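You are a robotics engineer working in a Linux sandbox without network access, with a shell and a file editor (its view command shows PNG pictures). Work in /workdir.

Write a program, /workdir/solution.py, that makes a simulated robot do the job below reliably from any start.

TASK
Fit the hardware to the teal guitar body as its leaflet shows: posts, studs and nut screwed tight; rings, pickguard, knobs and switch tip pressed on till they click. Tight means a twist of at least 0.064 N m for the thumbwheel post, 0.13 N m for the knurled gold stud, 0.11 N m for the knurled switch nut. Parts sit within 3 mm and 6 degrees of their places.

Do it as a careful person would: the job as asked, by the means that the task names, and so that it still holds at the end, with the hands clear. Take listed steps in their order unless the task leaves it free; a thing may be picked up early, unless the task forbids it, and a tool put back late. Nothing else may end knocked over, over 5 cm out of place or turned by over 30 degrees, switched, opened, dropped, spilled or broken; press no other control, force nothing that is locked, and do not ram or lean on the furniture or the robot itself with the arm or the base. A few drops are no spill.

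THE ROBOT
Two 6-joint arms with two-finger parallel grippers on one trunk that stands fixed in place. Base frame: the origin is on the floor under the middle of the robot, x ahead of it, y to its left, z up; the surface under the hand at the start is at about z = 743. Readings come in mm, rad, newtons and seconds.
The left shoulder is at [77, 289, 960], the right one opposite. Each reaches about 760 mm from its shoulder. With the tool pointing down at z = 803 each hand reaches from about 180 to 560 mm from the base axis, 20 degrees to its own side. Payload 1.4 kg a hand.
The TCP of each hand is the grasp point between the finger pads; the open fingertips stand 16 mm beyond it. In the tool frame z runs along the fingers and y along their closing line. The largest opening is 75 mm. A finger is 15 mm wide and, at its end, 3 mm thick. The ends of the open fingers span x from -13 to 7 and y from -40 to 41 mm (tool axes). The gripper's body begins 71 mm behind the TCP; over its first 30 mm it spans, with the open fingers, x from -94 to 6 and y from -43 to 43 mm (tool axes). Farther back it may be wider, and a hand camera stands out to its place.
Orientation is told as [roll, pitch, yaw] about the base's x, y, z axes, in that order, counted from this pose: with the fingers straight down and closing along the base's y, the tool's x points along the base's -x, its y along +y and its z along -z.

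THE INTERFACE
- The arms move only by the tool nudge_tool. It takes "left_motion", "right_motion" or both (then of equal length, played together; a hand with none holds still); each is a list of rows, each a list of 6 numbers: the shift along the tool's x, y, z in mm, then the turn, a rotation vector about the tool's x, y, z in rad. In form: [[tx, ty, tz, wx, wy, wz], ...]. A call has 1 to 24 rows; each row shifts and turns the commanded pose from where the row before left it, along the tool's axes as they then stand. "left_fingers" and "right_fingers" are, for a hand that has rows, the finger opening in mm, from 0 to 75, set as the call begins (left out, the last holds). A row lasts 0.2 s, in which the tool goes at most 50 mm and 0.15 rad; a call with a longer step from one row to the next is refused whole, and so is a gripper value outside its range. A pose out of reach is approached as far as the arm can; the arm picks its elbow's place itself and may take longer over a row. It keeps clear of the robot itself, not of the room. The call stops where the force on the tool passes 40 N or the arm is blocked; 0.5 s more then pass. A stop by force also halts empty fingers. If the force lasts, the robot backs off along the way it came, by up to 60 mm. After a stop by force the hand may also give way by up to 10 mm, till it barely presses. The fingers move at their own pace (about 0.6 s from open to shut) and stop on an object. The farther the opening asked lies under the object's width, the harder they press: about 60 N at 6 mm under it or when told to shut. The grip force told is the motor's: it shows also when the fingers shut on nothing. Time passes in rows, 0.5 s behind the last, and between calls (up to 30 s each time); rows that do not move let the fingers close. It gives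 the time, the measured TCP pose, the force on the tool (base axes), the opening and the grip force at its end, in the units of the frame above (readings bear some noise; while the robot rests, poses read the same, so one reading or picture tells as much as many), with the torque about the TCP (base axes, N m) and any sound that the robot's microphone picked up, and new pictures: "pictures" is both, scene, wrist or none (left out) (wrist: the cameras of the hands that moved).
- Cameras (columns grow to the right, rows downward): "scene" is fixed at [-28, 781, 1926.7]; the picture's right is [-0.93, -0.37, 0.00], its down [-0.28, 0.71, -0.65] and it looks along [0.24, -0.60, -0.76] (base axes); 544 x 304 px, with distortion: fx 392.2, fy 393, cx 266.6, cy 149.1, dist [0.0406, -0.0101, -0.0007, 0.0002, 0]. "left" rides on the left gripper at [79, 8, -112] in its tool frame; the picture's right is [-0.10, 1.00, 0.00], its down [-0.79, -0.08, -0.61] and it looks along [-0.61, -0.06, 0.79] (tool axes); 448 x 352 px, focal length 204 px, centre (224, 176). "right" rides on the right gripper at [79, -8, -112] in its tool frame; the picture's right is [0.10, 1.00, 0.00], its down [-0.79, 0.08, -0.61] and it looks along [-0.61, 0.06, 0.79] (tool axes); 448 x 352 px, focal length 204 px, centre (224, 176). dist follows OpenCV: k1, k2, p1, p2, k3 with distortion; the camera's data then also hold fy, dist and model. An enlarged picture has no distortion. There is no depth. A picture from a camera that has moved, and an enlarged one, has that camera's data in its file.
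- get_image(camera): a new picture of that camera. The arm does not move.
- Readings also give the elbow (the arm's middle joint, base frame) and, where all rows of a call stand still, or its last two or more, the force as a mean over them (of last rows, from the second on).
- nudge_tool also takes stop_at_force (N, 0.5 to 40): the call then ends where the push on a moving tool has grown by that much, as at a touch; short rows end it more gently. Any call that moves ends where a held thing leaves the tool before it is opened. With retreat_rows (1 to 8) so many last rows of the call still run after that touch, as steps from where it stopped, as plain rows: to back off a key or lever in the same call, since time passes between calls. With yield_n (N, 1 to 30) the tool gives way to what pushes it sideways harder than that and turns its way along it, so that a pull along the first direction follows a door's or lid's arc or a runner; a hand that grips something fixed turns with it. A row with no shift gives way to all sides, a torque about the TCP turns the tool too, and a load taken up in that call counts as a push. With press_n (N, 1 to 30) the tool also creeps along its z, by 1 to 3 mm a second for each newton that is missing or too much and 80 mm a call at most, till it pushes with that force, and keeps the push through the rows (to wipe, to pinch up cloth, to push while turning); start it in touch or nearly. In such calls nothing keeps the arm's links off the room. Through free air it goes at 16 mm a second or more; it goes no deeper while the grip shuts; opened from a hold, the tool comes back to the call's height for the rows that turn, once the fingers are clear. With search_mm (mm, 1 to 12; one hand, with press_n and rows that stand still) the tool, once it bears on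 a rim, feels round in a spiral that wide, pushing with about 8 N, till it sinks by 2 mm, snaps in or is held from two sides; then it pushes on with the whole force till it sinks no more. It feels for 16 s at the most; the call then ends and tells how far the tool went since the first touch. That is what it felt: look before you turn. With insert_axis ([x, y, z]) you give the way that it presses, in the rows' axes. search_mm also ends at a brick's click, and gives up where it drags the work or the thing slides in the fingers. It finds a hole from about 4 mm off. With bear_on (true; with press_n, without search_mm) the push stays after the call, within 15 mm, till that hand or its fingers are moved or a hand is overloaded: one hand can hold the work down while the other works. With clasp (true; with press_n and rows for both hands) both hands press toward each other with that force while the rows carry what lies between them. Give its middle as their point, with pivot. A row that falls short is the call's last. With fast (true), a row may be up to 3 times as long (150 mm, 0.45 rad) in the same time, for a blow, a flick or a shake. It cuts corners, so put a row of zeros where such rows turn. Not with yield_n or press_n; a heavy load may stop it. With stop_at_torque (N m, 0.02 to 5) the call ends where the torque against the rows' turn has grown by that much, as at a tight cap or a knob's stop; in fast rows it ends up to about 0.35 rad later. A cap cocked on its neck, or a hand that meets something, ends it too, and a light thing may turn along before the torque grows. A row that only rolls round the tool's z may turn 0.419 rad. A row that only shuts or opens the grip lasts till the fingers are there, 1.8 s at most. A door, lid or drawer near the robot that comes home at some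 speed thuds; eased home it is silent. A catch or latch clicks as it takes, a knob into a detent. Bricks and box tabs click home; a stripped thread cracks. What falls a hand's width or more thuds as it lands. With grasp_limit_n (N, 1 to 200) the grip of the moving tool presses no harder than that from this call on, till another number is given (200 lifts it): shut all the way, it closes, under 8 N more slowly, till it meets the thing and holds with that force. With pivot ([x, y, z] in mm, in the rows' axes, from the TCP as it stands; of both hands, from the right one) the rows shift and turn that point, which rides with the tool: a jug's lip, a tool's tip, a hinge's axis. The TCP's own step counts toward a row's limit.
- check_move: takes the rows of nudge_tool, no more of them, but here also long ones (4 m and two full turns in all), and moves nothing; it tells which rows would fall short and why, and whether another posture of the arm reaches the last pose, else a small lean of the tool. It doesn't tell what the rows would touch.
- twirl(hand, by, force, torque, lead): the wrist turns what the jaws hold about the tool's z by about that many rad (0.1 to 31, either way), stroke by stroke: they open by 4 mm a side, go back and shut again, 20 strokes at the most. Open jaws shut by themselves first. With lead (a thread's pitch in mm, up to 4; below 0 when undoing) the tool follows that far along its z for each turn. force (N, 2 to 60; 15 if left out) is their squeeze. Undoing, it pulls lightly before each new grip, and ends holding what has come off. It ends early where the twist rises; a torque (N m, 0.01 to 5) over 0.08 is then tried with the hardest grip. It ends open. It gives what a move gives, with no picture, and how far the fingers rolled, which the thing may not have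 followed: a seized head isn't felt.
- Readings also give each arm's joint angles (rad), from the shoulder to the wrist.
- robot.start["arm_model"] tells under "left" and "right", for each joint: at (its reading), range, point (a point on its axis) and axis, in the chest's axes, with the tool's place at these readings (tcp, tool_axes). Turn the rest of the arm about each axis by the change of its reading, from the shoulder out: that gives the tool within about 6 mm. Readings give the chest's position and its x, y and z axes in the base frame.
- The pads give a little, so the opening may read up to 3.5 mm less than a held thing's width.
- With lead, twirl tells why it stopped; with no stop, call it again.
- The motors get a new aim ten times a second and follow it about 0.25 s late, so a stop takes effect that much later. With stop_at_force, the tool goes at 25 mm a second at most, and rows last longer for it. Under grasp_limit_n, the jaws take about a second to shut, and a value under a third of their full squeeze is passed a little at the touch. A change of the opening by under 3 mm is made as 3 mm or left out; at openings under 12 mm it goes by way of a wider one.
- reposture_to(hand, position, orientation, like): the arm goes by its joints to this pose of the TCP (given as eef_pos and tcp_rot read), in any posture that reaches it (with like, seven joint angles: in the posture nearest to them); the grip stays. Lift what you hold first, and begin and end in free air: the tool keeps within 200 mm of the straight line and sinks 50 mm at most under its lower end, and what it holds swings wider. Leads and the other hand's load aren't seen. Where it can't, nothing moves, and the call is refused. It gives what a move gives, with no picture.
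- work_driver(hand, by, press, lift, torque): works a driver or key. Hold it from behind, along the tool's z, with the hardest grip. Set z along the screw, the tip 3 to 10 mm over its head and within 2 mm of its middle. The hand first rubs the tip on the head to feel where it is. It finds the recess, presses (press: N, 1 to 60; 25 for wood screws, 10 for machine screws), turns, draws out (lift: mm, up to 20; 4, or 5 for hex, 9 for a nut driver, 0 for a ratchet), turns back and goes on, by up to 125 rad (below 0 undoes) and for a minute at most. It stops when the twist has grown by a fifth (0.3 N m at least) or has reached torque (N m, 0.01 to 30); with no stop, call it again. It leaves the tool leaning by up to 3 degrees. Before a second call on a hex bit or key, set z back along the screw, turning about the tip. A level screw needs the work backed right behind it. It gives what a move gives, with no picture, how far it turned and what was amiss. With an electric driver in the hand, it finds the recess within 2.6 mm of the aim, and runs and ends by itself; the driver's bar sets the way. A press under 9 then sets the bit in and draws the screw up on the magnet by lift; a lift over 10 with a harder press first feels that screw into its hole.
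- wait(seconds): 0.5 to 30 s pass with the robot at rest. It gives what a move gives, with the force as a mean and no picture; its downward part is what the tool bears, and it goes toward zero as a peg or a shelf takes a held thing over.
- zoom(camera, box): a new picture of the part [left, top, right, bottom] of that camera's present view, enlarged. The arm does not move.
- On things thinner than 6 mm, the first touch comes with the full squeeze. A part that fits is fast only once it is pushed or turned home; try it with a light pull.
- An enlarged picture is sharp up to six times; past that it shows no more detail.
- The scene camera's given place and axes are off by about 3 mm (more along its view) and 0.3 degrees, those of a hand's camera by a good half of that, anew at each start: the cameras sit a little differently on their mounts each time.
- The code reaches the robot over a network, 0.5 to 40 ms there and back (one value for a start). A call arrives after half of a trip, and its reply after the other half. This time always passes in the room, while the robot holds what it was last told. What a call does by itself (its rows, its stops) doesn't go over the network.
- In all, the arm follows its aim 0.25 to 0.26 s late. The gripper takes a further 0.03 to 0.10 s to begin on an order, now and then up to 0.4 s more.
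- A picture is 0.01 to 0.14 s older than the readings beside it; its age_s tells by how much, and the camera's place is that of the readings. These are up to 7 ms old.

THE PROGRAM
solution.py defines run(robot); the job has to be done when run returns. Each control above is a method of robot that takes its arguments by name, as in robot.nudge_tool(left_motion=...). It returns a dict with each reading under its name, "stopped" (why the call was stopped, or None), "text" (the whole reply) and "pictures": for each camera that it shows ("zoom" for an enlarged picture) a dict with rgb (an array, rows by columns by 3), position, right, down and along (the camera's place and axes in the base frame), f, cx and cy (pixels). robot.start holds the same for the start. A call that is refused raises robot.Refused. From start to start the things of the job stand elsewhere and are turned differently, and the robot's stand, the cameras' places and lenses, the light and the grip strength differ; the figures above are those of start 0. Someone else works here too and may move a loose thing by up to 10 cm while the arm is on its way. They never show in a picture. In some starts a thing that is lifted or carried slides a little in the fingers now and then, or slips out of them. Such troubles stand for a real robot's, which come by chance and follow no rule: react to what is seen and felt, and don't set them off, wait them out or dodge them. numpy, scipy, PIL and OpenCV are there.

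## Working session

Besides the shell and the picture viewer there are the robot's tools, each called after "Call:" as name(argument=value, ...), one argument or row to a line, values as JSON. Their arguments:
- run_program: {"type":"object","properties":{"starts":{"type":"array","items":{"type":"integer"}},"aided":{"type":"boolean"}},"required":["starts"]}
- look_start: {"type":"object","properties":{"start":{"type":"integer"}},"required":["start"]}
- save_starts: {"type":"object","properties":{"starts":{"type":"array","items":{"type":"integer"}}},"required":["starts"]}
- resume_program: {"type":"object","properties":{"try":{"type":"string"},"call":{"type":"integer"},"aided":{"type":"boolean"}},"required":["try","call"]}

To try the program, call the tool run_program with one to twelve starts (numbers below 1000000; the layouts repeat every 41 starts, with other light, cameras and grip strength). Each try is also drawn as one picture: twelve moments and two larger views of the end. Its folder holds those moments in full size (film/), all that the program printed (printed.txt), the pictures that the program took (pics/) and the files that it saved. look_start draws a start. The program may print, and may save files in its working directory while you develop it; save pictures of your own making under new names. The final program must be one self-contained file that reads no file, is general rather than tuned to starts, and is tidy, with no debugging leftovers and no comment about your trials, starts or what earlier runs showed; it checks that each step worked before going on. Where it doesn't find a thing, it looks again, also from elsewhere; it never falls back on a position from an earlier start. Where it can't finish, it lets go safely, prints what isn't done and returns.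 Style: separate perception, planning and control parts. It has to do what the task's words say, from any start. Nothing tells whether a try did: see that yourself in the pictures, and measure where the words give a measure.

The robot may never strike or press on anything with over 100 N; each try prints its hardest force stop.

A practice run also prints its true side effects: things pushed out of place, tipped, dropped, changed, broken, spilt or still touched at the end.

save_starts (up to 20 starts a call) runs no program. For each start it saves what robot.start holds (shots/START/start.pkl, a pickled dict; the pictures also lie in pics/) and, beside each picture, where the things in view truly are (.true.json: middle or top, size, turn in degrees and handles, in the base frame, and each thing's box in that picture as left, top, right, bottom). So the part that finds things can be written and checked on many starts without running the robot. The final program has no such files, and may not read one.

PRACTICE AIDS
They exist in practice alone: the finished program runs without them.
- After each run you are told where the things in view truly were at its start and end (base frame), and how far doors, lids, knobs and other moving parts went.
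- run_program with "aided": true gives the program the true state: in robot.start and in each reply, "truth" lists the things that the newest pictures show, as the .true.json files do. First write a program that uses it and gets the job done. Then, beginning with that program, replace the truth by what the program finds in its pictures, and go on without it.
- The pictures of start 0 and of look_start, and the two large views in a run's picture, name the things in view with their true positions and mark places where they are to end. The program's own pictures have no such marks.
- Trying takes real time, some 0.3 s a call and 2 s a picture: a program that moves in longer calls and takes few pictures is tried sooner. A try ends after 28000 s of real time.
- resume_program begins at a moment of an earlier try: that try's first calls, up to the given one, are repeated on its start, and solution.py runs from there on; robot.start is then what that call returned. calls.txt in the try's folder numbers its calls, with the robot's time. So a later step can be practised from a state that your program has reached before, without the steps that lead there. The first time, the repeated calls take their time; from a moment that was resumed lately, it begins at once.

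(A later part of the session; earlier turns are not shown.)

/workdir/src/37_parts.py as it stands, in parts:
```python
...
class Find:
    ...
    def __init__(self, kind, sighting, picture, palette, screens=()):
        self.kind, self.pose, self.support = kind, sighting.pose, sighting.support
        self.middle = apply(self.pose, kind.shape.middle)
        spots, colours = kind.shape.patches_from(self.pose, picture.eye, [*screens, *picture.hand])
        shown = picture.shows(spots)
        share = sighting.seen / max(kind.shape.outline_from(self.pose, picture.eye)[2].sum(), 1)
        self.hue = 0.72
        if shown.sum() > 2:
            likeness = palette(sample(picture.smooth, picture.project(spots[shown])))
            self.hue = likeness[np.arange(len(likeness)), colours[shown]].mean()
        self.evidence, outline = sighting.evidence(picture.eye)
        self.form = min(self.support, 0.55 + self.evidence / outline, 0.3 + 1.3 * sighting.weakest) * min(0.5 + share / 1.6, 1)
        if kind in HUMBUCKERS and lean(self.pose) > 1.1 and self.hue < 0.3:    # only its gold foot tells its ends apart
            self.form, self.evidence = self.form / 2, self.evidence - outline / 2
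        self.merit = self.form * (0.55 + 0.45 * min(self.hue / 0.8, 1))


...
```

```bash
cd /workdir && cat src/90_job.py src/70_survey.py | head -c 29500
```

```text
# =====================================================================================================
# THE JOB: the leaflet's steps, each checked and, if need be, tried again
# =====================================================================================================

ATTEMPTS = 10
MISHAPS = Trouble, ValueError, cv2.error    # a fit to a poor picture may also break down in its arithmetic


def lies_on(upper, lower):
    """Whether a loose part rests on another."""
    if upper is lower or upper.pose is None or upper.seat is not None or upper.fast or upper.middle[2] < lower.middle[2] - 2:
        return False
    outlines = [cv2.convexHull(np.float32(part.corners[:, :2])) for part in (upper, lower)]
    return cv2.intersectConvexConvex(*outlines)[0] > 25 and (lean(upper.pose) > lean(lower.pose) + 0.1
                                                             or upper.middle[2] > lower.middle[2] + 2)


class Fitter:
    def __init__(self, robot):
        self.robot = Robot(robot)
        self.surveyor = Surveyor(self.robot)
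        self.done, self.in_hand = 0, None

    @property
    def bench(self):
        return self.robot.bench

    def work(self):
        self.surveyor.calibrate()
        self.surveyor.look_over()
        for kind, seat in STEPS:
            self.do_step(kind, seat)
            self.done += 1

    def do_step(self, kind, seat):
        if kind is STUD and not self.clamped:    # both studs go in before one is turned, to keep the tailpiece in place
            self.persist(self.set_in, STUD, dict(STEPS)[STUD])
        height = self.persist(self.fit_part, kind, seat)
        if kind is STUD and height > 0.6:
            self.bed_tailpiece()

    def persist(self, action, kind, seat):
        """Do something with a part of a kind and a seat; after trouble, look again and try anew."""
        failures = {part: 0 for part in self.bench.parts if part.kind is kind and part.seat is None}
        for attempt in range(ATTEMPTS):
            part = min(failures, key=lambda each: self.reluctance(each, seat) + 1000 * (failures[each] // 3))
            try:
                if attempt and kind is STUD:
                    self.check_tailpiece()
                return action(part, seat)
            except MISHAPS as trouble:
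                print(f"Trying again: {trouble}.")
                say('TROUBLE', trouble, [(f.name, f.lineno) for f in __import__('traceback').extract_tb(trouble.__traceback__)][1:])  #D
                failures[part] += 1
                self.recover()
        raise Trouble(f"a {kind.name} could not be fitted")

    def distance(self, part, seat):
        return length((part.middle - origin(self.bench.body @ seat))[:2])

    def reluctance(self, part, seat):
        """Of parts that are alike, the one that is in the seat already comes first, then one that lies free and near."""
        if part.pose is None:
            return 900
        for kind, other in STEPS:
            if kind is part.kind and self.distance(part, other) < 12:
                return -np.inf if other is seat else np.inf
        return self.distance(part, seat) + 400 * any(lies_on(other, part) for other in self.bench.parts)

    def in_seat(self, part, seat, highest):
        """Whether a part is on its seat's axis, upright, and not higher over it than it may be."""
        offset, kind = inverse(self.bench.body @ seat) @ part.pose, part.kind
        askew = abs(wrap(heading(offset), 2 * np.pi / kind.folds)) * kind.shape.radius if kind.folds else 0
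        return length(offset[:2, 3]) + askew < part.leeway and -5 < offset[2, 3] < highest and lean(offset) < 0.1

    def looks_seated(self, part, seat):
        """Whether a first look, or else both of two more from other sides, show a part in its seat."""
        def agrees(roll):
            Hand(self.robot, self.surveyor.face(part.middle, 230, roll), part).look(seat, 4)
            return self.in_seat(part, seat, part.kind.caught)

        return agrees(0) or (agrees(1.2) and agrees(-1.2))

    def set_in(self, part, seat):
        """Put a part into its seat, unless it is there already; one that clicks is pressed home."""
        kind, self.in_hand = part.kind, part
        if part.pose is None:
            self.surveyor.look_for(part)
        seated = self.distance(part, seat) < 20 and self.looks_seated(part, seat)
        part.fast = part.fast and self.distance(part, seat) < 8
        if not part.fast and (kind.clicks or kind in HUMBUCKERS or not seated):
            hand = self.fetch(part, seat)
            turned = hand.bring(seat)
            try:
                hand.insert(turned)
            finally:
                part.fast = kind.clicks and hand.arm.clicked
            hand.let_go()
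            hand.look(turned, 3)
        if not self.in_seat(part, seat, kind.caught if kind.torque else part.leeway):
            raise Trouble(f"the {kind.name} is not in its seat")

    def tighten(self, part, seat):
        """A stud that still stands high is first turned with the fingers over the tailpiece, where they have more room."""
        self.in_hand, part.fast = part, True
        for rise in (5, 0) if part.kind is STUD and not self.in_seat(part, seat, 4.5) else (0,):
            sweep = best_sweep(self.robot.arms, rise, self.bench, part, seat)
            hand = Hand(self.robot, sweep.arm, part)
            say('sweep', sweep.arm.side, rise, sweep.tilt, sweep.ahead, sweep.first - sweep.last)  #D
            hand.screw(seat, sweep)
        hand.look(seat, 3)
        if not self.in_seat(part, seat, part.leeway):
            raise Trouble(f"the {part.kind.name} is not screwed home")

    def fit_part(self, part, seat):
        """Put a part into its seat and make it fast; tell how high over the seat it seems to be."""
        self.set_in(part, seat)
        if part.kind is STUD:
            self.check_tailpiece()
        if part.kind.torque:
            self.tighten(part, seat)
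        height = (inverse(self.bench.body @ seat) @ part.pose)[2, 3]
        self.bench.set_seat(part, seat)
        return height

    @property
    def clamped(self):
        return any(part.kind is STUD and part.fast for part in self.bench.parts)

    def reopen(self, kind):
        """Take the fitted parts of a kind as not yet done; tell their seats."""
        fitted = {part: part.seat for part in self.bench.parts if part.kind is kind and part.seat is not None}
        for part in fitted:
            self.bench.set_seat(part, None)
        return list(fitted.values())

    def check_tailpiece(self):
        """Till a stud clamps it, the tailpiece lies on two low bushings and is easily knocked off them."""
        if not self.clamped:
            self.reopen(TAILPIECE)
            self.persist(self.fit_part, TAILPIECE, dict(STEPS)[TAILPIECE])

    def bed_tailpiece(self):
        """A stud that is tight too high clamps the tailpiece on top of its bushings: ease the studs and jog it down."""
        seats = self.reopen(STUD)
        for seat in seats:
            self.persist(self.slacken, STUD, seat)
        self.persist(self.jog, TAILPIECE, *self.reopen(TAILPIECE))
        for seat in seats:
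            self.persist(self.fit_part, STUD, seat)

    def slacken(self, part, seat):
        self.in_hand, sweep = part, best_sweep(self.robot.arms, 0, self.bench, part, seat)
        Hand(self.robot, sweep.arm, part).slacken(seat, sweep)

    def jog(self, part, seat):
        move = self.approach(part, seat)
        if move is not None:
            hand = Hand(self.robot, move.arm, part)
            hand.seize(move.grasp, move.width)
            turned = seat @ turn(Z * np.pi * round(heading(hand.look(seat, 3)) / np.pi))
            hand.rub(turned, part.kind.entries[0], 2.5)
            hand.press(turned, 7)
            hand.let_go()
        self.bench.set_seat(part, seat)

    def fetch(self, part, seat):
        """Get a part into a hand that can fit it or, with no seat given, only out of the way."""
        for other in self.bench.parts:
            if seat is not None and lies_on(other, part):
                self.fetch(other, None)
        for _ in range(7):
            move = self.approach(part, seat)
            if move is None:
                self.draw_nearer(part)
                continue
            hand = Hand(self.robot, move.arm, part)
            hand.take(move.grasp, move.width)
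            if not move.last:
                hand.put_down(move.target)
            if move.last or seat is None:
                return hand
        raise Trouble(f"the {part.kind.name} does not get to its place")

    def draw_nearer(self, part):
        before = part.middle
        way = Hand(self.robot, nearest_of(self.robot.arms, before), part).draw_nearer()
        self.surveyor.look_for(part)
        part.snags = part.snags + [unit(way)] if (part.middle - before) @ unit(way) < 2.5 else []

    def approach(self, part, seat):
        """Plan a part's next move and go there, till what is seen from close by bears the plan out."""
        self.in_hand, before = part, None
        for _ in range(3):
            move = next_move(self.bench, self.robot.arms, part, None if seat is None else self.bench.body @ seat)
            if move is None or (before is not None and move.like(before)):
                break
            Hand(self.robot, move.arm, part).approach(move.grasp, move.width)
            before = move
        return move

    def free_hands(self):
        """Put down or let go of whatever is held, and lift the hands clear."""
        for arm in self.robot.arms:
            hand = arm.held and Hand(self.robot, arm, arm.held)
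            if hand and not hand.part.fast and not arm.empty:
                with suppress(Trouble):
                    arm.relax(3)
                    hand.lift(35)
                    hand.put_down(spare_place(self.bench, arm))
            with suppress(Trouble):
                if arm.held:
                    hand.let_go()
                elif arm.tool[2, 3] < BODY_LEVEL + 60:
                    arm.relax(3, opening=arm.opening + 8)
                    arm.glide(within_reach(arm, arm.tool, 40), 8)

    def recover(self):
        self.free_hands()
        with suppress(*MISHAPS):
            self.surveyor.look_at_body()
            self.surveyor.check_on(self.in_hand)

    def stand_clear(self):
        self.free_hands()
        for arm in self.robot.arms:
            with suppress(Trouble):
                self.robot.park(arm)


def run(robot):
    fitter = Fitter(robot)
    try:
        fitter.work()
        print("All the hardware is fitted.")
    except MISHAPS as trouble:
        print(f"Stopping: {trouble}.")
        print("Not done:", ", ".join(kind.name for kind, _ in STEPS[fitter.done:]))
    finally:
        fitter.stand_clear()
# =====================================================================================================
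# CONTROL 2: moving about the bench, and looking it over
# =====================================================================================================

class Robot:
    """Both arms and the bench. One arm works at a time, while the other is parked."""

    def __init__(self, robot):
        self.arms = self.left, self.right = [Arm(robot, side) for side in ("left", "right")]
        self.bench = None

    def travel(self, arm, goal, opening=None):
        for other in self.arms:
            if other is not arm:
                self.park(other)
        self.move(arm, goal, opening)

    def park(self, arm):
        beside_body = -310 if self.bench is None else np.clip(self.bench.body[1, 3] - 260, -480, -310)
        pose = hand_pose([270, 450 if arm is self.left else beside_body, 980])
        if length(origin(arm.tool) - origin(pose)) > 30:
            self.move(arm, pose)

    def move(self, arm, goal, opening=None):
        if arm.adrift:
            arm.synchronise()
        relief = Relief(np.full(GRID_SIZE, BODY_LEVEL)) if self.bench is None else self.bench.relief(arm.held)
        load = np.zeros((0, 3)) if arm.held is None else apply(arm.grip, arm.held.kind.shape.corners)
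        widest = max(arm.opening, opening or 0)
        arm.follow(route(arm, goal, relief, load, widest, 30 if arm.held is None else 22), opening, rest=2)
        arm.synchronise()


class Surveyor:
    """Finds the body, the errors of the arms and the parts."""

    CALIBRATION_VIEWS = [(0, 0, 290, 0, 0.1), (40, 40, 190, -1.4, 0), (-40, -50, 190, -0.7, 0.4),
                         (-40, 40, 180, 0, -0.2), (30, -30, 250, 0.7, 0.4), (0, 30, 190, 1.4, 0)]

    def __init__(self, robot):
        self.robot = robot
        self.views = {arm: [] for arm in robot.arms}
        self.overviews = 0

    def note_view(self, arm, sighting, picture):
        self.views[arm].append((arm.links, inverse(sighting.pose) @ picture.camera))
        body, errors = fit_arms(self.views)
        for each in errors:
            each.errors = errors[each]
        return body

    def first_sight(self):
        for arm, eye in ((self.robot.right, (250, -170, 1110)), (self.robot.left, (250, 60, 1110)),
                         (self.robot.right, (350, -220, 1130))):
            self.robot.travel(arm, viewpoint(arm, np.array(eye), 0, 0.05))
            picture = arm.picture()
            sighting = find_body(picture)
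            if sighting.support > 0.55:
                return self.note_view(arm, sighting, picture)
        raise Trouble("the guitar body is not to be seen")

    def calibrate(self):
        for arm in self.robot.arms:
            arm.mount = fit_mount(arm.picture_of(apply(arm.tool, fingers_shape(75).edges[:, :3]), 6), arm.mount, arm.opening)
        body = self.first_sight()
        for arm, along in ((self.robot.right, -20), (self.robot.left, -130)):
            for x, y, distance, roll, tilt in self.CALIBRATION_VIEWS:
                middle = apply(body, [along + x, y, 0])
                yaw = np.arctan2(*(middle - arm.base)[1::-1]) + roll
                eye = apply(hand_pose(middle, yaw, tilt), distance * VIEWING_LINE)
                self.robot.travel(arm, viewpoint(arm, eye, yaw, tilt))
                picture = arm.picture((VIEW[0] / 2, 0), 1.3)
                sighting = match_body(body, picture, 40)
                if sighting.support < 0.55:
                    sighting = find_body(picture)
                say(arm.side, 'cal', sighting.support, origin(sighting.pose) - origin(body))  #D
                if sighting.support > 0.55:
                    body = self.note_view(arm, sighting, picture)
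            if len(self.views[arm]) < 3:
                raise Trouble(f"the {arm.side} camera does not see the body")
        self.robot.bench = Bench(body)

    def overview(self, relief=None):
        """Pictures of the table on both sides of the body, each time from somewhat other places."""
        robot, bench = self.robot, self.robot.bench
        x, y = bench.body[:2, 3] + [(0, 0), (35, -30), (-25, 35)][self.overviews % 3]
        self.overviews += 1
        pictures = []
        for arm, *eye, yaw, tilt in [(robot.left, x, y + 230, 1.5, 0.1), (robot.left, x - 20, y + 420, 0, 0.25),
                                     (robot.left, x, y + 600, -1.5, 0.1), (robot.left, 200, y + 420, 0, 0),
                                     (robot.right, x, y - 130, -1.5, 0.1), (robot.right, x - 20, y - 300, 0, 0.25),
                                     (robot.right, 200, y - 300, 0, 0)]:
            robot.travel(arm, viewpoint(arm, np.r_[eye, bench.table + 350], yaw, tilt, relief), 75)
            pictures.append(arm.panorama())
            keep('survey', pictures[-1], G=bench.body, side=arm.side)  #D
        return pictures

    def look_over(self):
        pictures = self.overview()
        self.robot.bench.take_stock(pictures)
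        self.robot.bench.chart(pictures)

    def face(self, place, distance, roll=0.0):
        """Bring the nearer camera to where it has a place well in view; return its arm."""
        arm = nearest_of(self.robot.arms, place)
        self.robot.travel(arm, facing(arm, place, distance, roll, self.robot.bench.relief()), 75)
        return arm

    def look_at_body(self):
        bench = self.robot.bench
        picture = self.face(apply(bench.body, -30 * X), 330).picture()
        sighting = match_body(bench.body, picture, 40)
        if sighting.support < 0.45:
            sighting = find_body(picture)
        say('body again', sighting.support, six(inverse(bench.body) @ sighting.pose))  #D
        if sighting.support > 0.45:
            bench.move_body(upright(sighting.pose))

    def check_on(self, part):
        """See whether a part is still where it was; if it is not, look for it."""
        if part.pose is not None:
            with suppress(Trouble):
                return sight_part(self.face(part.middle, 230), self.robot.bench, part, 18, least=0.55)
            self.robot.bench.doubts.append((part.kind, part.middle))
            del part.misses[-1:]
        self.look_for(part)

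    def look_for(self, part):
        """Find a part again: first round the place where it was, from several sides, then all over the bench."""
        bench, pictures = self.robot.bench, []
        place, part.pose = None if part.pose is None else np.r_[part.middle[:2], bench.table], None
        for distance, roll, least in () if place is None else ((330, 0, 0.7), (400, 1.3, 0.65), (400, -1.3, 0.6)):
            with suppress(Trouble):
                pictures.append(self.face(place, distance, roll).panorama())
                keep('again', pictures[-1], G=bench.body)  #D
                bench.take_stock(pictures, least, on_body=True, near=place)
            if part.pose is not None:
                return
        pictures += self.overview(bench.relief())
        for each in bench.parts:
            if each.seat is None and not each.fast:
                each.pose = None
        bench.take_stock(pictures, on_body=True)
        bench.chart(pictures)
        if part.pose is None:
            raise Trouble(f"a {part.kind.name} is nowhere to be seen")
```

```bash
cd /workdir && cat src/40_bench.py src/45_closeup.py | head -c 29500
```

```text
# =====================================================================================================
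# PERCEPTION 4: what lies where on the bench, and how high things stand there
# =====================================================================================================

CELL, GRID_CORNER, GRID_SIZE = 2.0, np.array([-60.0, -860.0]), np.array([500, 880])
GRID = GRID_CORNER + CELL * np.dstack(np.meshgrid(*map(np.arange, GRID_SIZE), indexing="ij"))
BLOCK_HEIGHT, CLUTTER_HEIGHT, TALL = 13.5, 28.0, 600.0
STAND_SLOPE = 2.0     # the leaflets' stands, behind the body and to its left, lean back
MAT = oblong(470, 340, x=-38)
TRUNK, TRUNK_TOP = (GRID[..., 0] < 166) & (np.abs(GRID[..., 1]) < 460), 860.0


def cells(points):
    index = np.clip(np.rint((points[..., :2] - GRID_CORNER) / CELL), 0, GRID_SIZE - 1).astype(np.int32)
    return index[..., 0], index[..., 1]


def disc(radius):
    return cv2.getStructuringElement(cv2.MORPH_ELLIPSE, (2 * round(radius / CELL) + 1,) * 2)


def laid_on(pose, outline):
    return apply(pose, np.c_[outline, np.zeros(len(outline))])


def footprint(outline):
    return cv2.fillPoly(np.zeros(GRID_SIZE, np.uint8), [np.stack(cells(outline)[::-1], 1)], 1) > 0


def grown(mask, radius):
    return cv2.distanceTransform(np.uint8(~mask), cv2.DIST_L2, 5) * CELL <= radius


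def shrunk(mask, radius):
    return ~grown(~mask, radius)


def squared_off(mask):
    """Each patch filled out to its least rectangle, since a part that lies against a thing hides some of it."""
    outlines = cv2.findContours(np.uint8(mask), cv2.RETR_EXTERNAL, cv2.CHAIN_APPROX_SIMPLE)[0]
    filled = np.uint8(mask)
    for outline in outlines:
        cv2.fillConvexPoly(filled, np.int32(cv2.boxPoints(cv2.minAreaRect(outline)).round()), 1)
    return filled > 0


class Relief:
    """Heights on the grid."""

    def __init__(self, heights, solids=()):
        heights = np.float32(heights).copy()
        for solid in solids:
            corners = np.stack(cells(solid.corners)[::-1], 1)
            low, high = corners.min(0), corners.max(0) + 1
            window = heights[low[1]:high[1], low[0]:high[0]]
            top = cv2.fillConvexPoly(np.zeros_like(window), cv2.convexHull(corners - low), solid.corners[:, 2].max())
            np.maximum(window, top, out=window)
        self.maps = {0: heights}

    def widened(self, margin):
        if margin not in self.maps:
            self.maps[margin] = cv2.dilate(self.maps[0], disc(margin))
        return self.maps[margin]

    def clearance(self, points, margin):
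        """How high a set of points is over everything within a margin of them."""
        return (points[..., 2] - self.widened(margin)[cells(points)]).min(-1)


class Part:
    """One piece of hardware. It has no pose while it is not known where it is, and a seat once it is fitted."""

    def __init__(self, kind, pose=None):
        self.kind, self.pose, self.seat = kind, pose, None
        self.fast = False    # clicked on or in its thread: not to be pulled at
        self.misses = []     # the grasps that have failed on it as it lies
        self.snags = []      # the directions in which it would not slide

    @property
    def middle(self):
        return apply(self.pose, self.kind.shape.middle)

    @property
    def leeway(self):
        """How far (mm) it may seem to be from its seat; one that is fast can only seem so."""
        return 4.0 if self.fast else 2.7

    @property
    def corners(self):
        return apply(self.pose, self.kind.shape.corners)

    @property
    def solids(self):
        return [] if self.pose is None else self.kind.shape.placed(self.pose)


def overlap(a, b):
    """Whether two parts or finds cannot both be where they seem to be."""
    small, large = sorted((a, b), key=lambda thing: thing.kind.shape.radius)
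    if large.kind is RING and small.kind.shape.radius < 25:
        return False
    outline = cv2.convexHull(np.float32(apply(large.pose, large.kind.shape.corners)[:, :2]))[:, 0]
    return inside(outline, small.middle) > -2


def assign(parts, finds, doubts, least, near):
    """Give parts the poses of the finds that suit them best, taken all together; they may be expected near a place."""
    def merit(find):
        astray = 0 if near is None else np.interp(length(find.middle - near), (110, 260), (0, 0.12))
        return find.merit - astray - 0.08 * sum(kind is find.kind and length(place - find.middle) < 15 for kind, place in doubts)

    places = []
    for find in sorted(finds, key=lambda f: -merit(f) - 0.003 * f.kind.shape.radius):
        place = next((place for place in places if overlap(place[0], find)), None)
        if place is None:
            places.append([find])
        elif find.kind.shape.radius > 0.6 * place[0].kind.shape.radius:
            place.append(find)
    options = [[[find for find in place if find.kind is part.kind] for place in places] for part in parts]
    scores = np.array([[sum(w * merit(find) for w, find in zip((1, 0.1), fitting)) for fitting in row] for row in options])
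    for row, column in zip(*linear_sum_assignment(np.maximum(scores.reshape(len(parts), -1), least), maximize=True)):
        if scores[row, column] > least:
            parts[row].pose = options[row][column][0].pose
            say('  assigned', parts[row].kind.name, scores[row, column], parts[row].middle, lean(parts[row].pose))  #D


class Bench:
    """All that is known of the workplace."""

    def __init__(self, body):
        self.body, self.table = body, body[2, 3] - BODY_HEIGHT
        self.parts = [Part(kind) for kind, _ in STEPS]
        self.doubts = []    # kinds, and places where they were thought to be and then not seen
        self.green, self.rack = np.zeros(GRID_SIZE, bool), []
        self.ground = np.full(GRID_SIZE, self.table + CLUTTER_HEIGHT)
        self.remodel()

    @property
    def missing(self):
        return [part for part in self.parts if part.pose is None]

    def solids(self, without=None):
        return [solid for part in self.parts if part is not without for solid in part.solids]

    def around(self, part, place, radius=70):
        """The solids near a place, other than a part's own."""
        solids = self.solids(part) + BODY.placed(self.body) + [BODY_SLAB.moved(self.body)]
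        return [solid for solid in solids if length(solid.middle - place) < radius + solid.radius]

    def beside(self, part):
        """The solids near a part that rise above its foot."""
        foot = part.corners[:, 2].min()
        return [s for s in self.around(part, part.middle, part.kind.shape.radius + 12) if s.corners[:, 2].max() > foot + 2.5]

    def body_top(self):
        return footprint(laid_on(self.body, body_rim()))

    def level_at(self, place):
        """The height of the body's top or, beside it, of the table."""
        x, y, _ = apply(inverse(self.body), place)
        return self.body[2, 3] if inside(BODY_RIM, (x, y)) > 0 else self.table

    def move_body(self, pose):
        """Correct the body's pose, and with it that of all that is on the body."""
        for part in self.parts:
            if part.pose is not None and self.level_at(part.middle) > self.table:
                part.pose = pose @ inverse(self.body) @ part.pose
        self.body = pose

    def set_seat(self, part, seat):
        part.seat, part.pose = seat, part.pose if seat is None else self.body @ seat
        self.remodel()

    def remodel(self):
        """A fitted part that is fast is a landmark on the body; one with some play only hides what is behind it."""
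        self.guitar = Shape().add(BODY, np.eye(4))
        for part in self.parts:
            if part.seat is not None and part.fast:
                self.guitar.add(part.kind.shape, part.seat)
            elif part.seat is not None:
                self.guitar.solids += part.kind.shape.placed(part.seat)

    def take_stock(self, pictures, least=0.46, on_body=False, near=None):
        """Look for the missing parts: first standing as they should, then lying any way."""
        top = self.body_top()
        areas = [(self.table, ~top & (GRID[..., 0] > 150) & (GRID[..., 0] < 830))] + [(self.body[2, 3], top)] * on_body
        finds = []
        for toppled, enough in ((False, 0.72), (True, least)):
            kinds = list(dict.fromkeys(part.kind for part in self.missing))
            if not kinds:
                return
            for picture, (level, area) in product(pictures, areas):
                finds += search(kinds, copy(picture), level, lambda at, area=area: area[cells(at)], self.solids(), toppled)
            for picture, kind in product(pictures, kinds):
                if toppled and kind.folds and near is not None:
                    finds += search_tumbled(kind, copy(picture), near + 35 * Z, self.solids())
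            for picture, host, kind in product(pictures, self.parts, kinds):
                if host.kind is PICKGUARD and host.pose is not None and kind.shape.radius < 25 and picture.shows(host.middle):
                    finds += [find for find in [search_on(host, kind, copy(picture))] if overlap(find, host)]
            assign(self.missing, [find for find in finds if self.is_news(find)], self.doubts, enough, near)

    def is_news(self, find):
        """Whether a find is more than another view of a part that is known."""
        for part in self.parts:
            if part.pose is not None and (overlap(find, part) or (part.seat is not None and length(find.middle - part.middle) < 20)):
                size, foot = find.kind.shape.radius / part.kind.shape.radius, apply(find.pose, find.kind.shape.corners)[:, 2].min()
                stands_on = size < 0.5 and abs(foot - part.corners[:, 2].max()) < 1
                stands_out = size > 2 or (size < 0.5 and find.middle[2] > part.middle[2] + 4)
                if not (stands_on or (stands_out and find.merit > 0.63)):
                    return False
        return True

    def chart(self, pictures):
        """Work out the heights of everything but the guitar and its parts, from where the table is not bare."""
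        points, covered = np.dstack([GRID, np.full(GRID_SIZE, self.table)]), np.zeros(GRID_SIZE, bool)
        for picture in pictures:
            pixels = np.clip(picture.project(points), -1e4, 1e4) / 4
            seen = picture.shows(points) & (sample(picture.clear, pixels) > 0.5)
            green = sample(np.float32(Palette(picture)(picture.pyramid[2])[..., GREEN]), pixels) > 0.3
            self.green |= seen & green
            covered |= seen & ~green & (sample(picture.clear_of(self.solids()), pixels) > 0.5)
        self.rack = self.rack or find_rack(self.body, pictures, self.solids())
        known = Relief(np.full(GRID_SIZE, self.table), self.rack)
        bare = grown(shrunk(self.green, 4), 4) | footprint(laid_on(self.body, MAT)) | (known.widened(8) > self.table + 1)
        tall = grown(shrunk(~bare, 48), 64) & ~bare & (Relief(np.zeros(GRID_SIZE), self.solids()).widened(2) == 0)
        near, far = cells(np.array([[150, 0], [340, 0]]))[0]
        table_begins = near + (~tall[near:far]).argmax(0)
        before_table = (np.arange(GRID_SIZE[0])[:, None] < table_begins) & (~tall[near:far]).any(0)
        things = grown(shrunk(covered & ~bare & ~tall, 3), 3)
        things |= squared_off(things) & ~bare
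        _, labels, boxes, _ = cv2.connectedComponentsWithStats(np.uint8(grown(things, 10)))
        heights = np.where(boxes[:, 2:4].max(1) * CELL > 160, BLOCK_HEIGHT, CLUTTER_HEIGHT)[labels]
        set_back = GRID[..., 0] - np.maximum.accumulate(np.where(tall, -TALL, GRID[..., 0]))
        leaning = np.where(GRID[..., 1] > self.body[1, 3] - 250, np.minimum(CLUTTER_HEIGHT + STAND_SLOPE * set_back, TALL), TALL)
        self.ground = known.widened(0) + np.select([before_table, tall, things], [0, leaning, heights], 0)

    def relief(self, without=None):
        heights = self.ground.copy()
        heights[self.body_top()] = self.body[2, 3]
        heights[TRUNK] = TRUNK_TOP
        return Relief(heights, BODY.placed(self.body) + self.solids(without))

    def free_spots(self, part):
        """Places, some way apart, on the table or the body's top where a part can be put down with room round it."""
        heights = self.relief(part).widened(0)
        top = self.body_top() & ~footprint(laid_on(self.body, oblong(330, 96, x=5)))
        table = shrunk(grown(shrunk(self.green, 4), 34), 30)    # with the places that parts hid
        flat = (table & (heights < self.table + 0.5)) | (shrunk(top, 4) & (heights < self.body[2, 3] + 0.5))
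        room = cv2.distanceTransform(np.uint8(flat), cv2.DIST_L2, 5) * CELL - part.kind.shape.radius
        room = np.where((GRID[..., 0] < 620) & (np.abs(GRID[..., 1]) < 620), np.minimum(room, 30), 0)
        spots = []
        while room.max() > 6:
            cell = np.unravel_index(room.argmax(), room.shape)
            spots.append(np.r_[GRID[cell], heights[cell]])
            cv2.circle(room, (int(cell[1]), int(cell[0])), int(55 / CELL), 0, -1)
        return spots
# =====================================================================================================
# PERCEPTION 5: close looks with a hand's camera
# =====================================================================================================

def find_again(bench, part, picture, reach):
    """The best fit of a part that may be reach (mm) from where it is thought to be."""
    kind, far, screens = part.kind, reach > 6, bench.around(part, part.middle)
    guesses = variations(kind, part.pose, (0.06,) * far)
    find = locate(kind, guesses, picture, Palette(picture), reach, (4, 0.05) if far else (1.5, 0.03), screens)
    if find.merit < 0.7 and not far:
        unmoved = locate(kind, guesses, picture, Palette(picture), 0, (1.5, 0.03), screens)
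        find = max(find, unmoved, key=lambda each: each.merit)
    return best_attitude(find, picture, bench.level_at(find.middle), screens) if far and not part.fast else find


def adopt(part, find, least):
    """Give a part the pose of a find: spun as it was where that cannot be seen, and upright unless it clearly leans."""
    kind, pose = part.kind, find.pose
    say('  part', 'sup', find.support, 'hue', find.hue, 'merit', find.merit, 'moved', find.middle - part.middle, 'lean', lean(find.pose), 'z', find.pose[2, 3])  #D
    if max(find.merit, 0.78 * find.form) < least:
        raise Lost(f"the {kind.name} is not where it was")
    if lean(pose) * kind.shape.radius < 1.0:
        pose = turn_about(find.middle, swing(pose[:3, 2], Z)) @ pose
    spin = heading(inverse(pose) @ part.pose)
    part.pose = pose @ turn(Z * (spin - wrap(spin, 2 * np.pi / kind.folds) if kind.folds else spin))


def sight_part(arm, bench, part, reach, least):
    picture = arm.picture_of(part.corners, reach + 8)
    find = find_again(bench, part, picture, reach)
    keep('part', picture, kind=part.kind.name, pose=find.pose, guess=part.pose, tool=arm.tool, reach=reach)  #D
    adopt(part, find, least)


def sight_grip(arm, loose=0.5, screens=()):
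    """Measure how the held part sits in the fingers, where it may have slid or turned; return the picture."""
    kind = arm.held.kind
    if arm.empty:
        raise Lost(f"the {kind.name} has slipped out of the fingers")
    picture, tool = arm.picture_of(apply(arm.tool @ arm.grip, kind.shape.corners), 7), arm.tool
    axes = np.kron(np.eye(2), tool[:3, :3])
    prior = axes @ np.diag((loose * np.array([1, 0.6, 1, 0.015, 0.05, 0.015])) ** -2) @ axes.T
    per_mm = picture.f / 145
    reaches = [round(reach * per_mm) for reach in (3, 1.6, 0.9) if reach < 2 * loose] + [4, 3]
    sighting = fit(kind.shape, tool @ arm.grip, [picture], screens, prior, reaches)
    if sighting.support < 0.75:
        pairs = [pair for pair in product(np.arange(-4, 5) * 0.12, repeat=2) if 0 in pair or sighting.support < 0.5]
        guesses = [tool @ turn_about(PAD, Y * droop) @ turn_about(PAD, arm.grip[:3, 2] * spin) @ arm.grip for droop, spin in pairs]
        slid = locate(kind, guesses, picture, Palette(picture), 9, prior * (loose / 4) ** 2, screens, 3)
        slid = fit(kind.shape, slid.pose, [picture], screens, prior, reaches)
        say('  slid?', sighting.support, slid.support)  #D
        if slid.support > sighting.support + 0.08:
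            sighting = slid
    say('  grip', 'sup', sighting.support, 'change', six(inverse(arm.grip) @ inverse(tool) @ sighting.pose), 'y', apply(inverse(tool) @ sighting.pose, kind.shape.middle))  #D
    keep('grip', picture, kind=kind.name, pose=sighting.pose, guess=tool @ arm.grip, tool=tool)  #D
    if sighting.support < 0.25:
        raise Trouble(f"it is not clear how the {kind.name} sits in the fingers")
    arm.grip, arm.held.pose = inverse(tool) @ sighting.pose, sighting.pose
    return picture


def sight_body(arm, bench, place, loose, close=(), screens=()):
    """Measure the body's pose round a place on it."""
    picture = arm.picture_of(apply(bench.body, [place]), 75)
    guess = bench.body
    if loose > 2:
        guess = EdgeField(picture, 150 / picture.f).slide(bench.guitar, guess, screens, 3 * loose)[1]
    level = turn_about(apply(guess, place), swing(guess[:3, 2], Z)) @ guess
    sighting = fit(bench.guitar, guess, [picture], screens, (loose, (0.006, 0.006, 0.02)), (9, 5, 3), level, place)
    if close:
        sighting = fit(bench.guitar, sighting.pose, [picture, *close], screens, (loose, (0.006, 0.006, 0.02)), (3,), level, place)
    say('  body', 'sup', sighting.support, 'moved', apply(sighting.pose, place) - apply(bench.body, place), np.degrees(rotvec(sighting.pose @ inverse(level))))  #D
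    keep('body', picture, pose=sighting.pose, guess=guess, tool=arm.tool)  #D
    if sighting.support < 0.35:
        raise Trouble("the body is not where it was")
    bench.move_body(sighting.pose)


def sight_seated(arm, bench, part, seat, loose):
    """Look at a part that was let go in its seat; it is on the seat's axis unless the picture clearly tells otherwise."""
    kind = part.kind
    picture = arm.picture_of(part.corners, 5 * loose + 8)
    sight_body(arm, bench, origin(seat), loose, [picture], part.solids)
    home = bench.body @ seat
    highest = np.clip((inverse(home) @ part.pose)[2, 3], kind.rest, kind.entries[0] - 3) + 4
    guesses = [home @ shift(Z * height) for height in np.arange(0, highest, 1.5)]
    find = locate(kind, guesses, picture, Palette(picture), 0, ((0.5, 0.5, 1.5), 0.02), bench.around(part, part.middle), 2)
    say('  seated', find.support, six(inverse(bench.body @ seat) @ find.pose))  #D
    if find.support < 0.6 and not part.fast:
        astray = find_again(bench, part, picture, 5 * loose)
        find = astray if astray.support > find.support + 0.2 else find
    keep('seated', picture, kind=kind.name, pose=find.pose, guess=part.pose, tool=arm.tool, home=bench.body @ seat)  #D
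    adopt(part, find, 0.3 if part.fast else 0.4)
```

```bash
cd /workdir/dev && cat d131.py d110.py build.py head.txt full.txt b.sh m.sh | head -c 12000; cat d128.py | head -c 2000
```

```text
from d104 import *
def replay(run,a,b_,name,show=0):
    F,P=state(run,a);b=F.bench;s=lib.say
    for d in P:
        if d['tag']=='again' and a<d['n']<b_: b.move_body(d['G'])
        if d['tag']=='part' and d['kind']==name and a<d['n']<b_:
            p=part_for(b,d);L=[];lib.say=lambda*a:L.append(a)
            try: sight_part(FakeArm(d),b,p,d['reach'],.45);r='ok'
            except Trouble as e: r='LOST'
            print(d['n'],d['reach'],r,p.middle.round(),p.pose[:3,2].round(1),'was',d['pose'][:3,2].round(1),'sup %.2f hue %.2f merit %.2f'%L[-1][2:7:2],[tuple(float(x) for x in t) for t in L[0][1]] if show and len(L)>1 else '')
    lib.say=s
if __name__=='__main__':
    replay('040_start45',440,700,'black humbucker',1)
    F,P=state('040_start45',440);b=F.bench
    for d in P:
        if d['tag']=='again' and 450<d['n']<495:
            b.move_body(d['G']);p=b.parts[6];p.pose=None;b.take_stock([unpack(d['pic'])],.5,True,np.r_[416,-134,b.table]);print(d['n'],p.pose is not None and p.pose[:3,2])
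from d108 import *
import lib
for st in map(int,sys.argv[1:]):
    F,P=first(st);b=F.bench;old=[(p.kind,p.middle,lean(p.pose)) for p in b.parts if p.pose is not None]
    L=[];lib.say=lambda*a:L.append(a);n=Bench(b.body);t=time.time();n.take_stock(P)
    d=[(min([(length(m-p.middle),abs(l-lean(p.pose))) for k,m,l in old if k is p.kind],default=(99,9)),p.kind.name) for p in n.parts if p.pose is not None]
    print(st,round(time.time()-t),'miss',[p.kind.name for p in n.missing],20-len(old),'diff',[(round(a),round(l,1),k) for (a,l),k in d if a>4 or l>.2],'low',[(a[1],round(float(a[2]),2)) for a in sorted(L,key=lambda a:a[2])[:2]],flush=True)
import glob,re,sys
out=[]
for f in sorted(glob.glob('/workdir/src/*.py')):
    out.append(''.join(l for l in open(f) if not l.rstrip().endswith('#D')).strip('\n'))
s='\n\n\n'.join(out)+'\n'
open(sys.argv[1] if len(sys.argv)>1 else '/workdir/solution.py','w').write(s)
compile(s,'s','exec')
names=set(re.findall(r'^\s*(?:def|class) (\w+)',s,re.M))|set(n for l in re.findall(r'^([A-Z_, ]+) =',s,re.M) for n in re.findall(r'\w+',l))
print(len(s.splitlines()),'lines; unused:',[n for n in names if len(re.findall(r'\b'+n+r'\b',s))<2], 'long:',sum(len(l)>130 for l in s.splitlines()), 'say' in re.findall(r'\b(say|keep)\(',s))
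import sys; sys.path.insert(0,'/workdir/dev')
from spy import *
import traceback
def run(robot):
    robot=Spy(robot)
    try: work(robot)
    except Exception: say("".join(l for l in traceback.format_exc().splitlines(1) if not l.startswith("    ")))
    finally: robot.done()
import sys; sys.path.insert(0,'/workdir/dev')
from spy import *
import traceback
def run(robot):
    robot=Spy(robot)
    try: work(robot)
    except Exception: say("".join(l for l in traceback.format_exc().splitlines(1) if not l.startswith("    ")))
    finally: robot.done()
from steps import *
def work(robot):
    CAP[:]=3600,80
    F=begin(robot)
    steps(F,range(20))
    F.stand_clear()
#!/bin/bash
# b.sh run from to : brief story
./m.sh $1 "TROUBLE|plan|drag|>>|closed|assigned|DROP|LIES" $2 $3 400 | grep -v "total inf" | sed -E 's/ [0-9]+s\]/]/; s/plan [a-z]+ ?[a-z]* n [0-9]+ total/plan/; s/ mins.*//; s/\[\(.*//; s/([0-9]{2,})\.[0-9]+/\1/g; s/ to [0-9]+ / to /' | awk '{k=$2; if(k==p&&(k=="plan"||k=="drag")){l=$0}else{if(l)print l;l=$0};p=k}END{print l}' | cut -c1-${4:-135}
#!/bin/bash
# m.sh run include-regex [from] [to] [width]
cat /workdir/runs/$1/notes.txt | awk -v a=${3:-0} -v b=${4:-99999} '{n=substr($1,2)+0; if(substr($1,1,1)=="[")m=n; if(m>=a&&m<=b)print}' | grep -E "$2" | sed -E 's/ +/ /g; s/\[ /[/g; s/([0-9]\.[0-9])[0-9]/\1/g; s/\.0\b//g' | cut -c1-${5:-150}
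import glob,re,sys
for f in sorted(glob.glob(f'/workdir/runs/{sys.argv[1]}_start*/notes.txt')):
    o=[]
    for l in open(f):
        m=re.match(r'\[(\d+) \d+s\] (=====|DROP|REGAINED|TROUBLE|FAILED|CRASH|Traceback)(.*)',l)
        if m:
            n,w,r=m.groups();o.append({'=====':'| '+r.split()[-1][:5] if r.split() else '','DROP':'D'+n,'REGAINED':'ok','TROUBLE':'t'+n,'FAILED':'FAIL','CRASH':'CRASH','Traceback':'END'+n}[w])
    print(f.split('/')[3][9:],*o)
```

```bash
cd /workdir/dev && cat ed.py && sed -i 's/lean(self.pose) > 1.1 and self.hue < 0.3:/lean(self.pose) > 1.1 and self.hue < 0.45:/' ../src/37_parts.py && time python d131.py 2>&1 | head -c 5000
```

```text
import glob
def sub(f,*pairs):
    p=glob.glob(f'/workdir/src/{f}*')[0] if '/' not in f else f;s=open(p).read()
    for a,b in zip(pairs[::2],pairs[1::2]):
        if isinstance(a,tuple):
            i=s.index(a[0]);j=s.index(a[1],i+1) if a[1] else len(s);s=s[:i]+b+s[j:]
        else:
            assert s.count(a)==1,(s.count(a),a);s=s.replace(a,b)
    open(p,'w').write(s)
447 5 LOST [ 415. -136.  791.] [-0.   0.5  0.9] was [0.  0.5 0.9] sup 0.29 hue 0.89 merit 0.29 
455 18 ok [ 414. -127.  809.] [-0.  1. -0.] was [ 0.1  0.  -1. ] sup 0.61 hue 0.71 merit 0.57 [(0.5, 0.32, -128.0), (0.0, 0.36, -129.0), (1.6, 0.61, 19.0), (3.1, 0.73, -93.0)]
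493 18 ok [ 421. -124.  808.] [-0.  1. -0.] was [ 0.   0.1 -1. ] sup 0.67 hue 0.89 merit 0.64 [(1.6, 0.65, 16.0), (1.6, 0.67, 25.0), (0.0, 0.4, -80.0), (3.0, 0.89, -18.0)]
499 18 ok [ 413. -127.  808.] [-0.  1. -0.] was [-0.  1. -0.] sup 0.64 hue 0.71 merit 0.61 [(1.5, 0.58, 6.0), (1.6, 0.64, 36.0), (0.1, 0.46, -100.0), (3.1, 0.72, -98.0)]
502 18 ok [ 422. -124.  810.] [-0.  1. -0.] was [-0.   0.1 -1. ] sup 0.65 hue 0.91 merit 0.54 [(1.6, 0.65, 17.0), (1.6, 0.64, 12.0), (3.1, 0.91, -21.0), (0.0, 0.39, -86.0)]
508 18 LOST [ 415. -126.  783.] [-0.   0.1 -1. ] was [ 0.  0. -1.] sup 0.48 hue 0.72 merit 0.32 [(3.1, 0.48, -5.0), (3.1, 0.22, -68.0), (1.6, 0.31, -26.0), (0.0, 0.28, -74.0)]
519 18 LOST [ 415. -125.  783.] [-0.   0.1 -1. ] was [-0.   0.1 -1. ] sup 0.64 hue 0.72 merit 0.45 [(3.1, 0.88, -27.0), (3.1, 0.6, -136.0), (1.6, 0.64, 36.0), (0.0, 0.36, -103.0)]
559 18 ok [ 414. -128.  791.] [-0.  1.  0.] was [-0.  1.  0.] sup 0.77 hue 0.92 merit 0.77 [(1.6, 0.77, 132.0), (1.5, 0.56, 34.0), (0.0, 0.3, -122.0), (3.1, 0.42, -245.0)]
565 18 ok [ 422. -125.  807.] [-0.   1.  -0.1] was [ 0.   0.2 -1. ] sup 0.61 hue 0.92 merit 0.58 [(1.4, 0.41, -20.0), (1.6, 0.61, 8.0), (0.0, 0.39, -75.0), (3.0, 0.84, -38.0)]
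571 18 LOST [ 414. -125.  786.] [ 0.   0.2 -1. ] was [ 0.  0. -1.] sup 0.38 hue 0.50 merit 0.31 [(2.9, 0.53, -110.0), (3.1, 0.4, -251.0), (1.6, 0.52, -182.0), (0.0, 0.38, -85.0)]
580 18 ok [ 408. -125.  807.] [-0.   1.   0.1] was [ 0.   0.1 -1. ] sup 0.64 hue 0.78 merit 0.56 [(3.0, 0.87, -28.0), (3.1, 0.74, -93.0), (1.5, 0.64, 39.0), (0.0, 0.36, -104.0)]
595 18 ok [ 416. -126.  808.] [-0.  1. -0.] was [ 0.  -1.  -0.1] sup 0.65 hue 0.47 merit 0.53 [(1.7, 0.72, -93.0), (1.6, 0.65, 38.0), (3.0, 0.68, -77.0), (0.1, 0.51, -91.0)]
597 5 LOST [ 416. -124.  806.] [ 0.  -1.  -0.1] was [ 0.  -1.  -0.1] sup 0.73 hue 0.19 merit 0.21 
600 5 LOST [ 416. -124.  803.] [ 0.  -1.  -0.1] was [ 0.  -1.  -0.1] sup 0.78 hue 0.19 merit 0.23 
604 5 LOST [ 415. -124.  799.] [ 0.  -1.  -0.1] was [ 0.  -1.  -0.1] sup 0.79 hue 0.19 merit 0.24 
616 10 ok [525. -71. 797.] [-0.  0. -1.] was [-0.  0. -1.] sup 0.82 hue 0.72 merit 0.78 [(0.0, 0.55, 58.0), (0.0, 0.54, 53.0), (1.7, 0.73, 33.0), (3.1, 0.82, 125.0)]
619 18 ok [525. -70. 797.] [-0.  0. -1.] was [-0.  0. -1.] sup 0.84 hue 1.00 merit 0.84 [(3.1, 0.84, 143.0), (3.1, 0.84, 143.0), (1.9, 0.35, -53.0), (0.0, 0.52, 30.0)]
621 5 ok [525. -70. 797.] [-0.  0. -1.] was [-0.  0. -1.] sup 0.83 hue 1.00 merit 0.83 
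625 5 ok [524. -70. 797.] [-0.  0. -1.] was [-0.  0. -1.] sup 0.80 hue 0.72 merit 0.76 
637 10 ok [ 309. -537.  751.] [-0.7 -0.7  0. ] was [0.7 0.7 0.1] sup 0.61 hue 1.00 merit 0.61 [(1.8, 0.53, 13.0), (1.5, 0.61, 37.0), (3.1, 0.49, -101.0), (0.0, 0.32, -129.0)]
640 18 ok [ 310. -538.  750.] [-0.7 -0.7 -0. ] was [0.7 0.7 0. ] sup 0.59 hue 1.00 merit 0.59 [(1.5, 0.78, -96.0), (1.6, 0.59, 20.0), (0.0, 0.3, -138.0), (3.1, 0.49, -101.0)]
642 5 LOST [ 312. -539.  756.] [0.7 0.7 0. ] was [0.7 0.7 0. ] sup 0.80 hue 0.36 merit 0.30 
644 5 LOST [ 312. -538.  756.] [0.7 0.7 0. ] was [0.7 0.7 0. ] sup 0.80 hue 0.36 merit 0.30 
649 5 LOST [ 312. -539.  756.] [0.7 0.7 0. ] was [0.7 0.7 0. ] sup 0.78 hue 0.36 merit 0.29 
652 5 LOST [ 312. -539.  758.] [0.7 0.7 0. ] was [0.7 0.7 0.1] sup 0.79 hue 0.36 merit 0.30 
664 10 ok [ 269. -505.  754.] [-0. -0. -1.] was [-0. -0. -1.] sup 0.70 hue 0.72 merit 0.67 [(0.1, 0.42, -38.0), (0.1, 0.47, -41.0), (1.8, 0.45, -29.0), (3.1, 0.7, 92.0)]
667 18 ok [ 271. -506.  753.] [-0. -0. -1.] was [-0. -0. -1.] sup 0.79 hue 1.00 merit 0.79 [(3.1, 0.54, 23.0), (3.1, 0.79, 127.0), (1.7, 0.37, -52.0), (0.0, 0.47, 4.0)]
669 5 ok [ 271. -505.  754.] [-0. -0. -1.] was [-0. -0. -1.] sup 0.77 hue 0.99 merit 0.77 
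672 5 ok [ 271. -505.  754.] [-0. -0. -1.] was [-0. -0. -1.] sup 0.64 hue 0.72 merit 0.61 
684 10 ok [ 308. -533.  751.] [-0.7 -0.7  0. ] was [0.7 0.7 0.1] sup 0.60 hue 1.00 merit 0.60 [(1.9, 0.55, 5.0), (1.6, 0.6, 44.0), (3.1, 0.49, -101.0), (0.0, 0.32, -127.0)]
687 18 ok [ 307. -535.  757.] [-0.7 -0.7  0.1] was [0.7 0.7 0. ] sup 0.64 hue 1.00 merit 0.62 [(1.5, 0.8, -79.0), (1.5, 0.64, 48.0), (0.0, 0.33, -122.0), (3.1, 0.5, -101.0)]
  assigned black humbucker 0.75 [ 418.16 -122.27  793.82] 1.74
466 [ 0.04 -0.98 -0.17]
  assigned black humbucker 0.77 [ 417.1  -116.29  788.28] 1.2
477 [-0.05  0.93  0.36]
  assigned black humbucker 0.79 [ 416.16 -128.63  800.07] 1.33
489 [ 0.03 -0.97  0.23]
real	1m34.998s
user	2m28.459s
sys	0m0.384s
```

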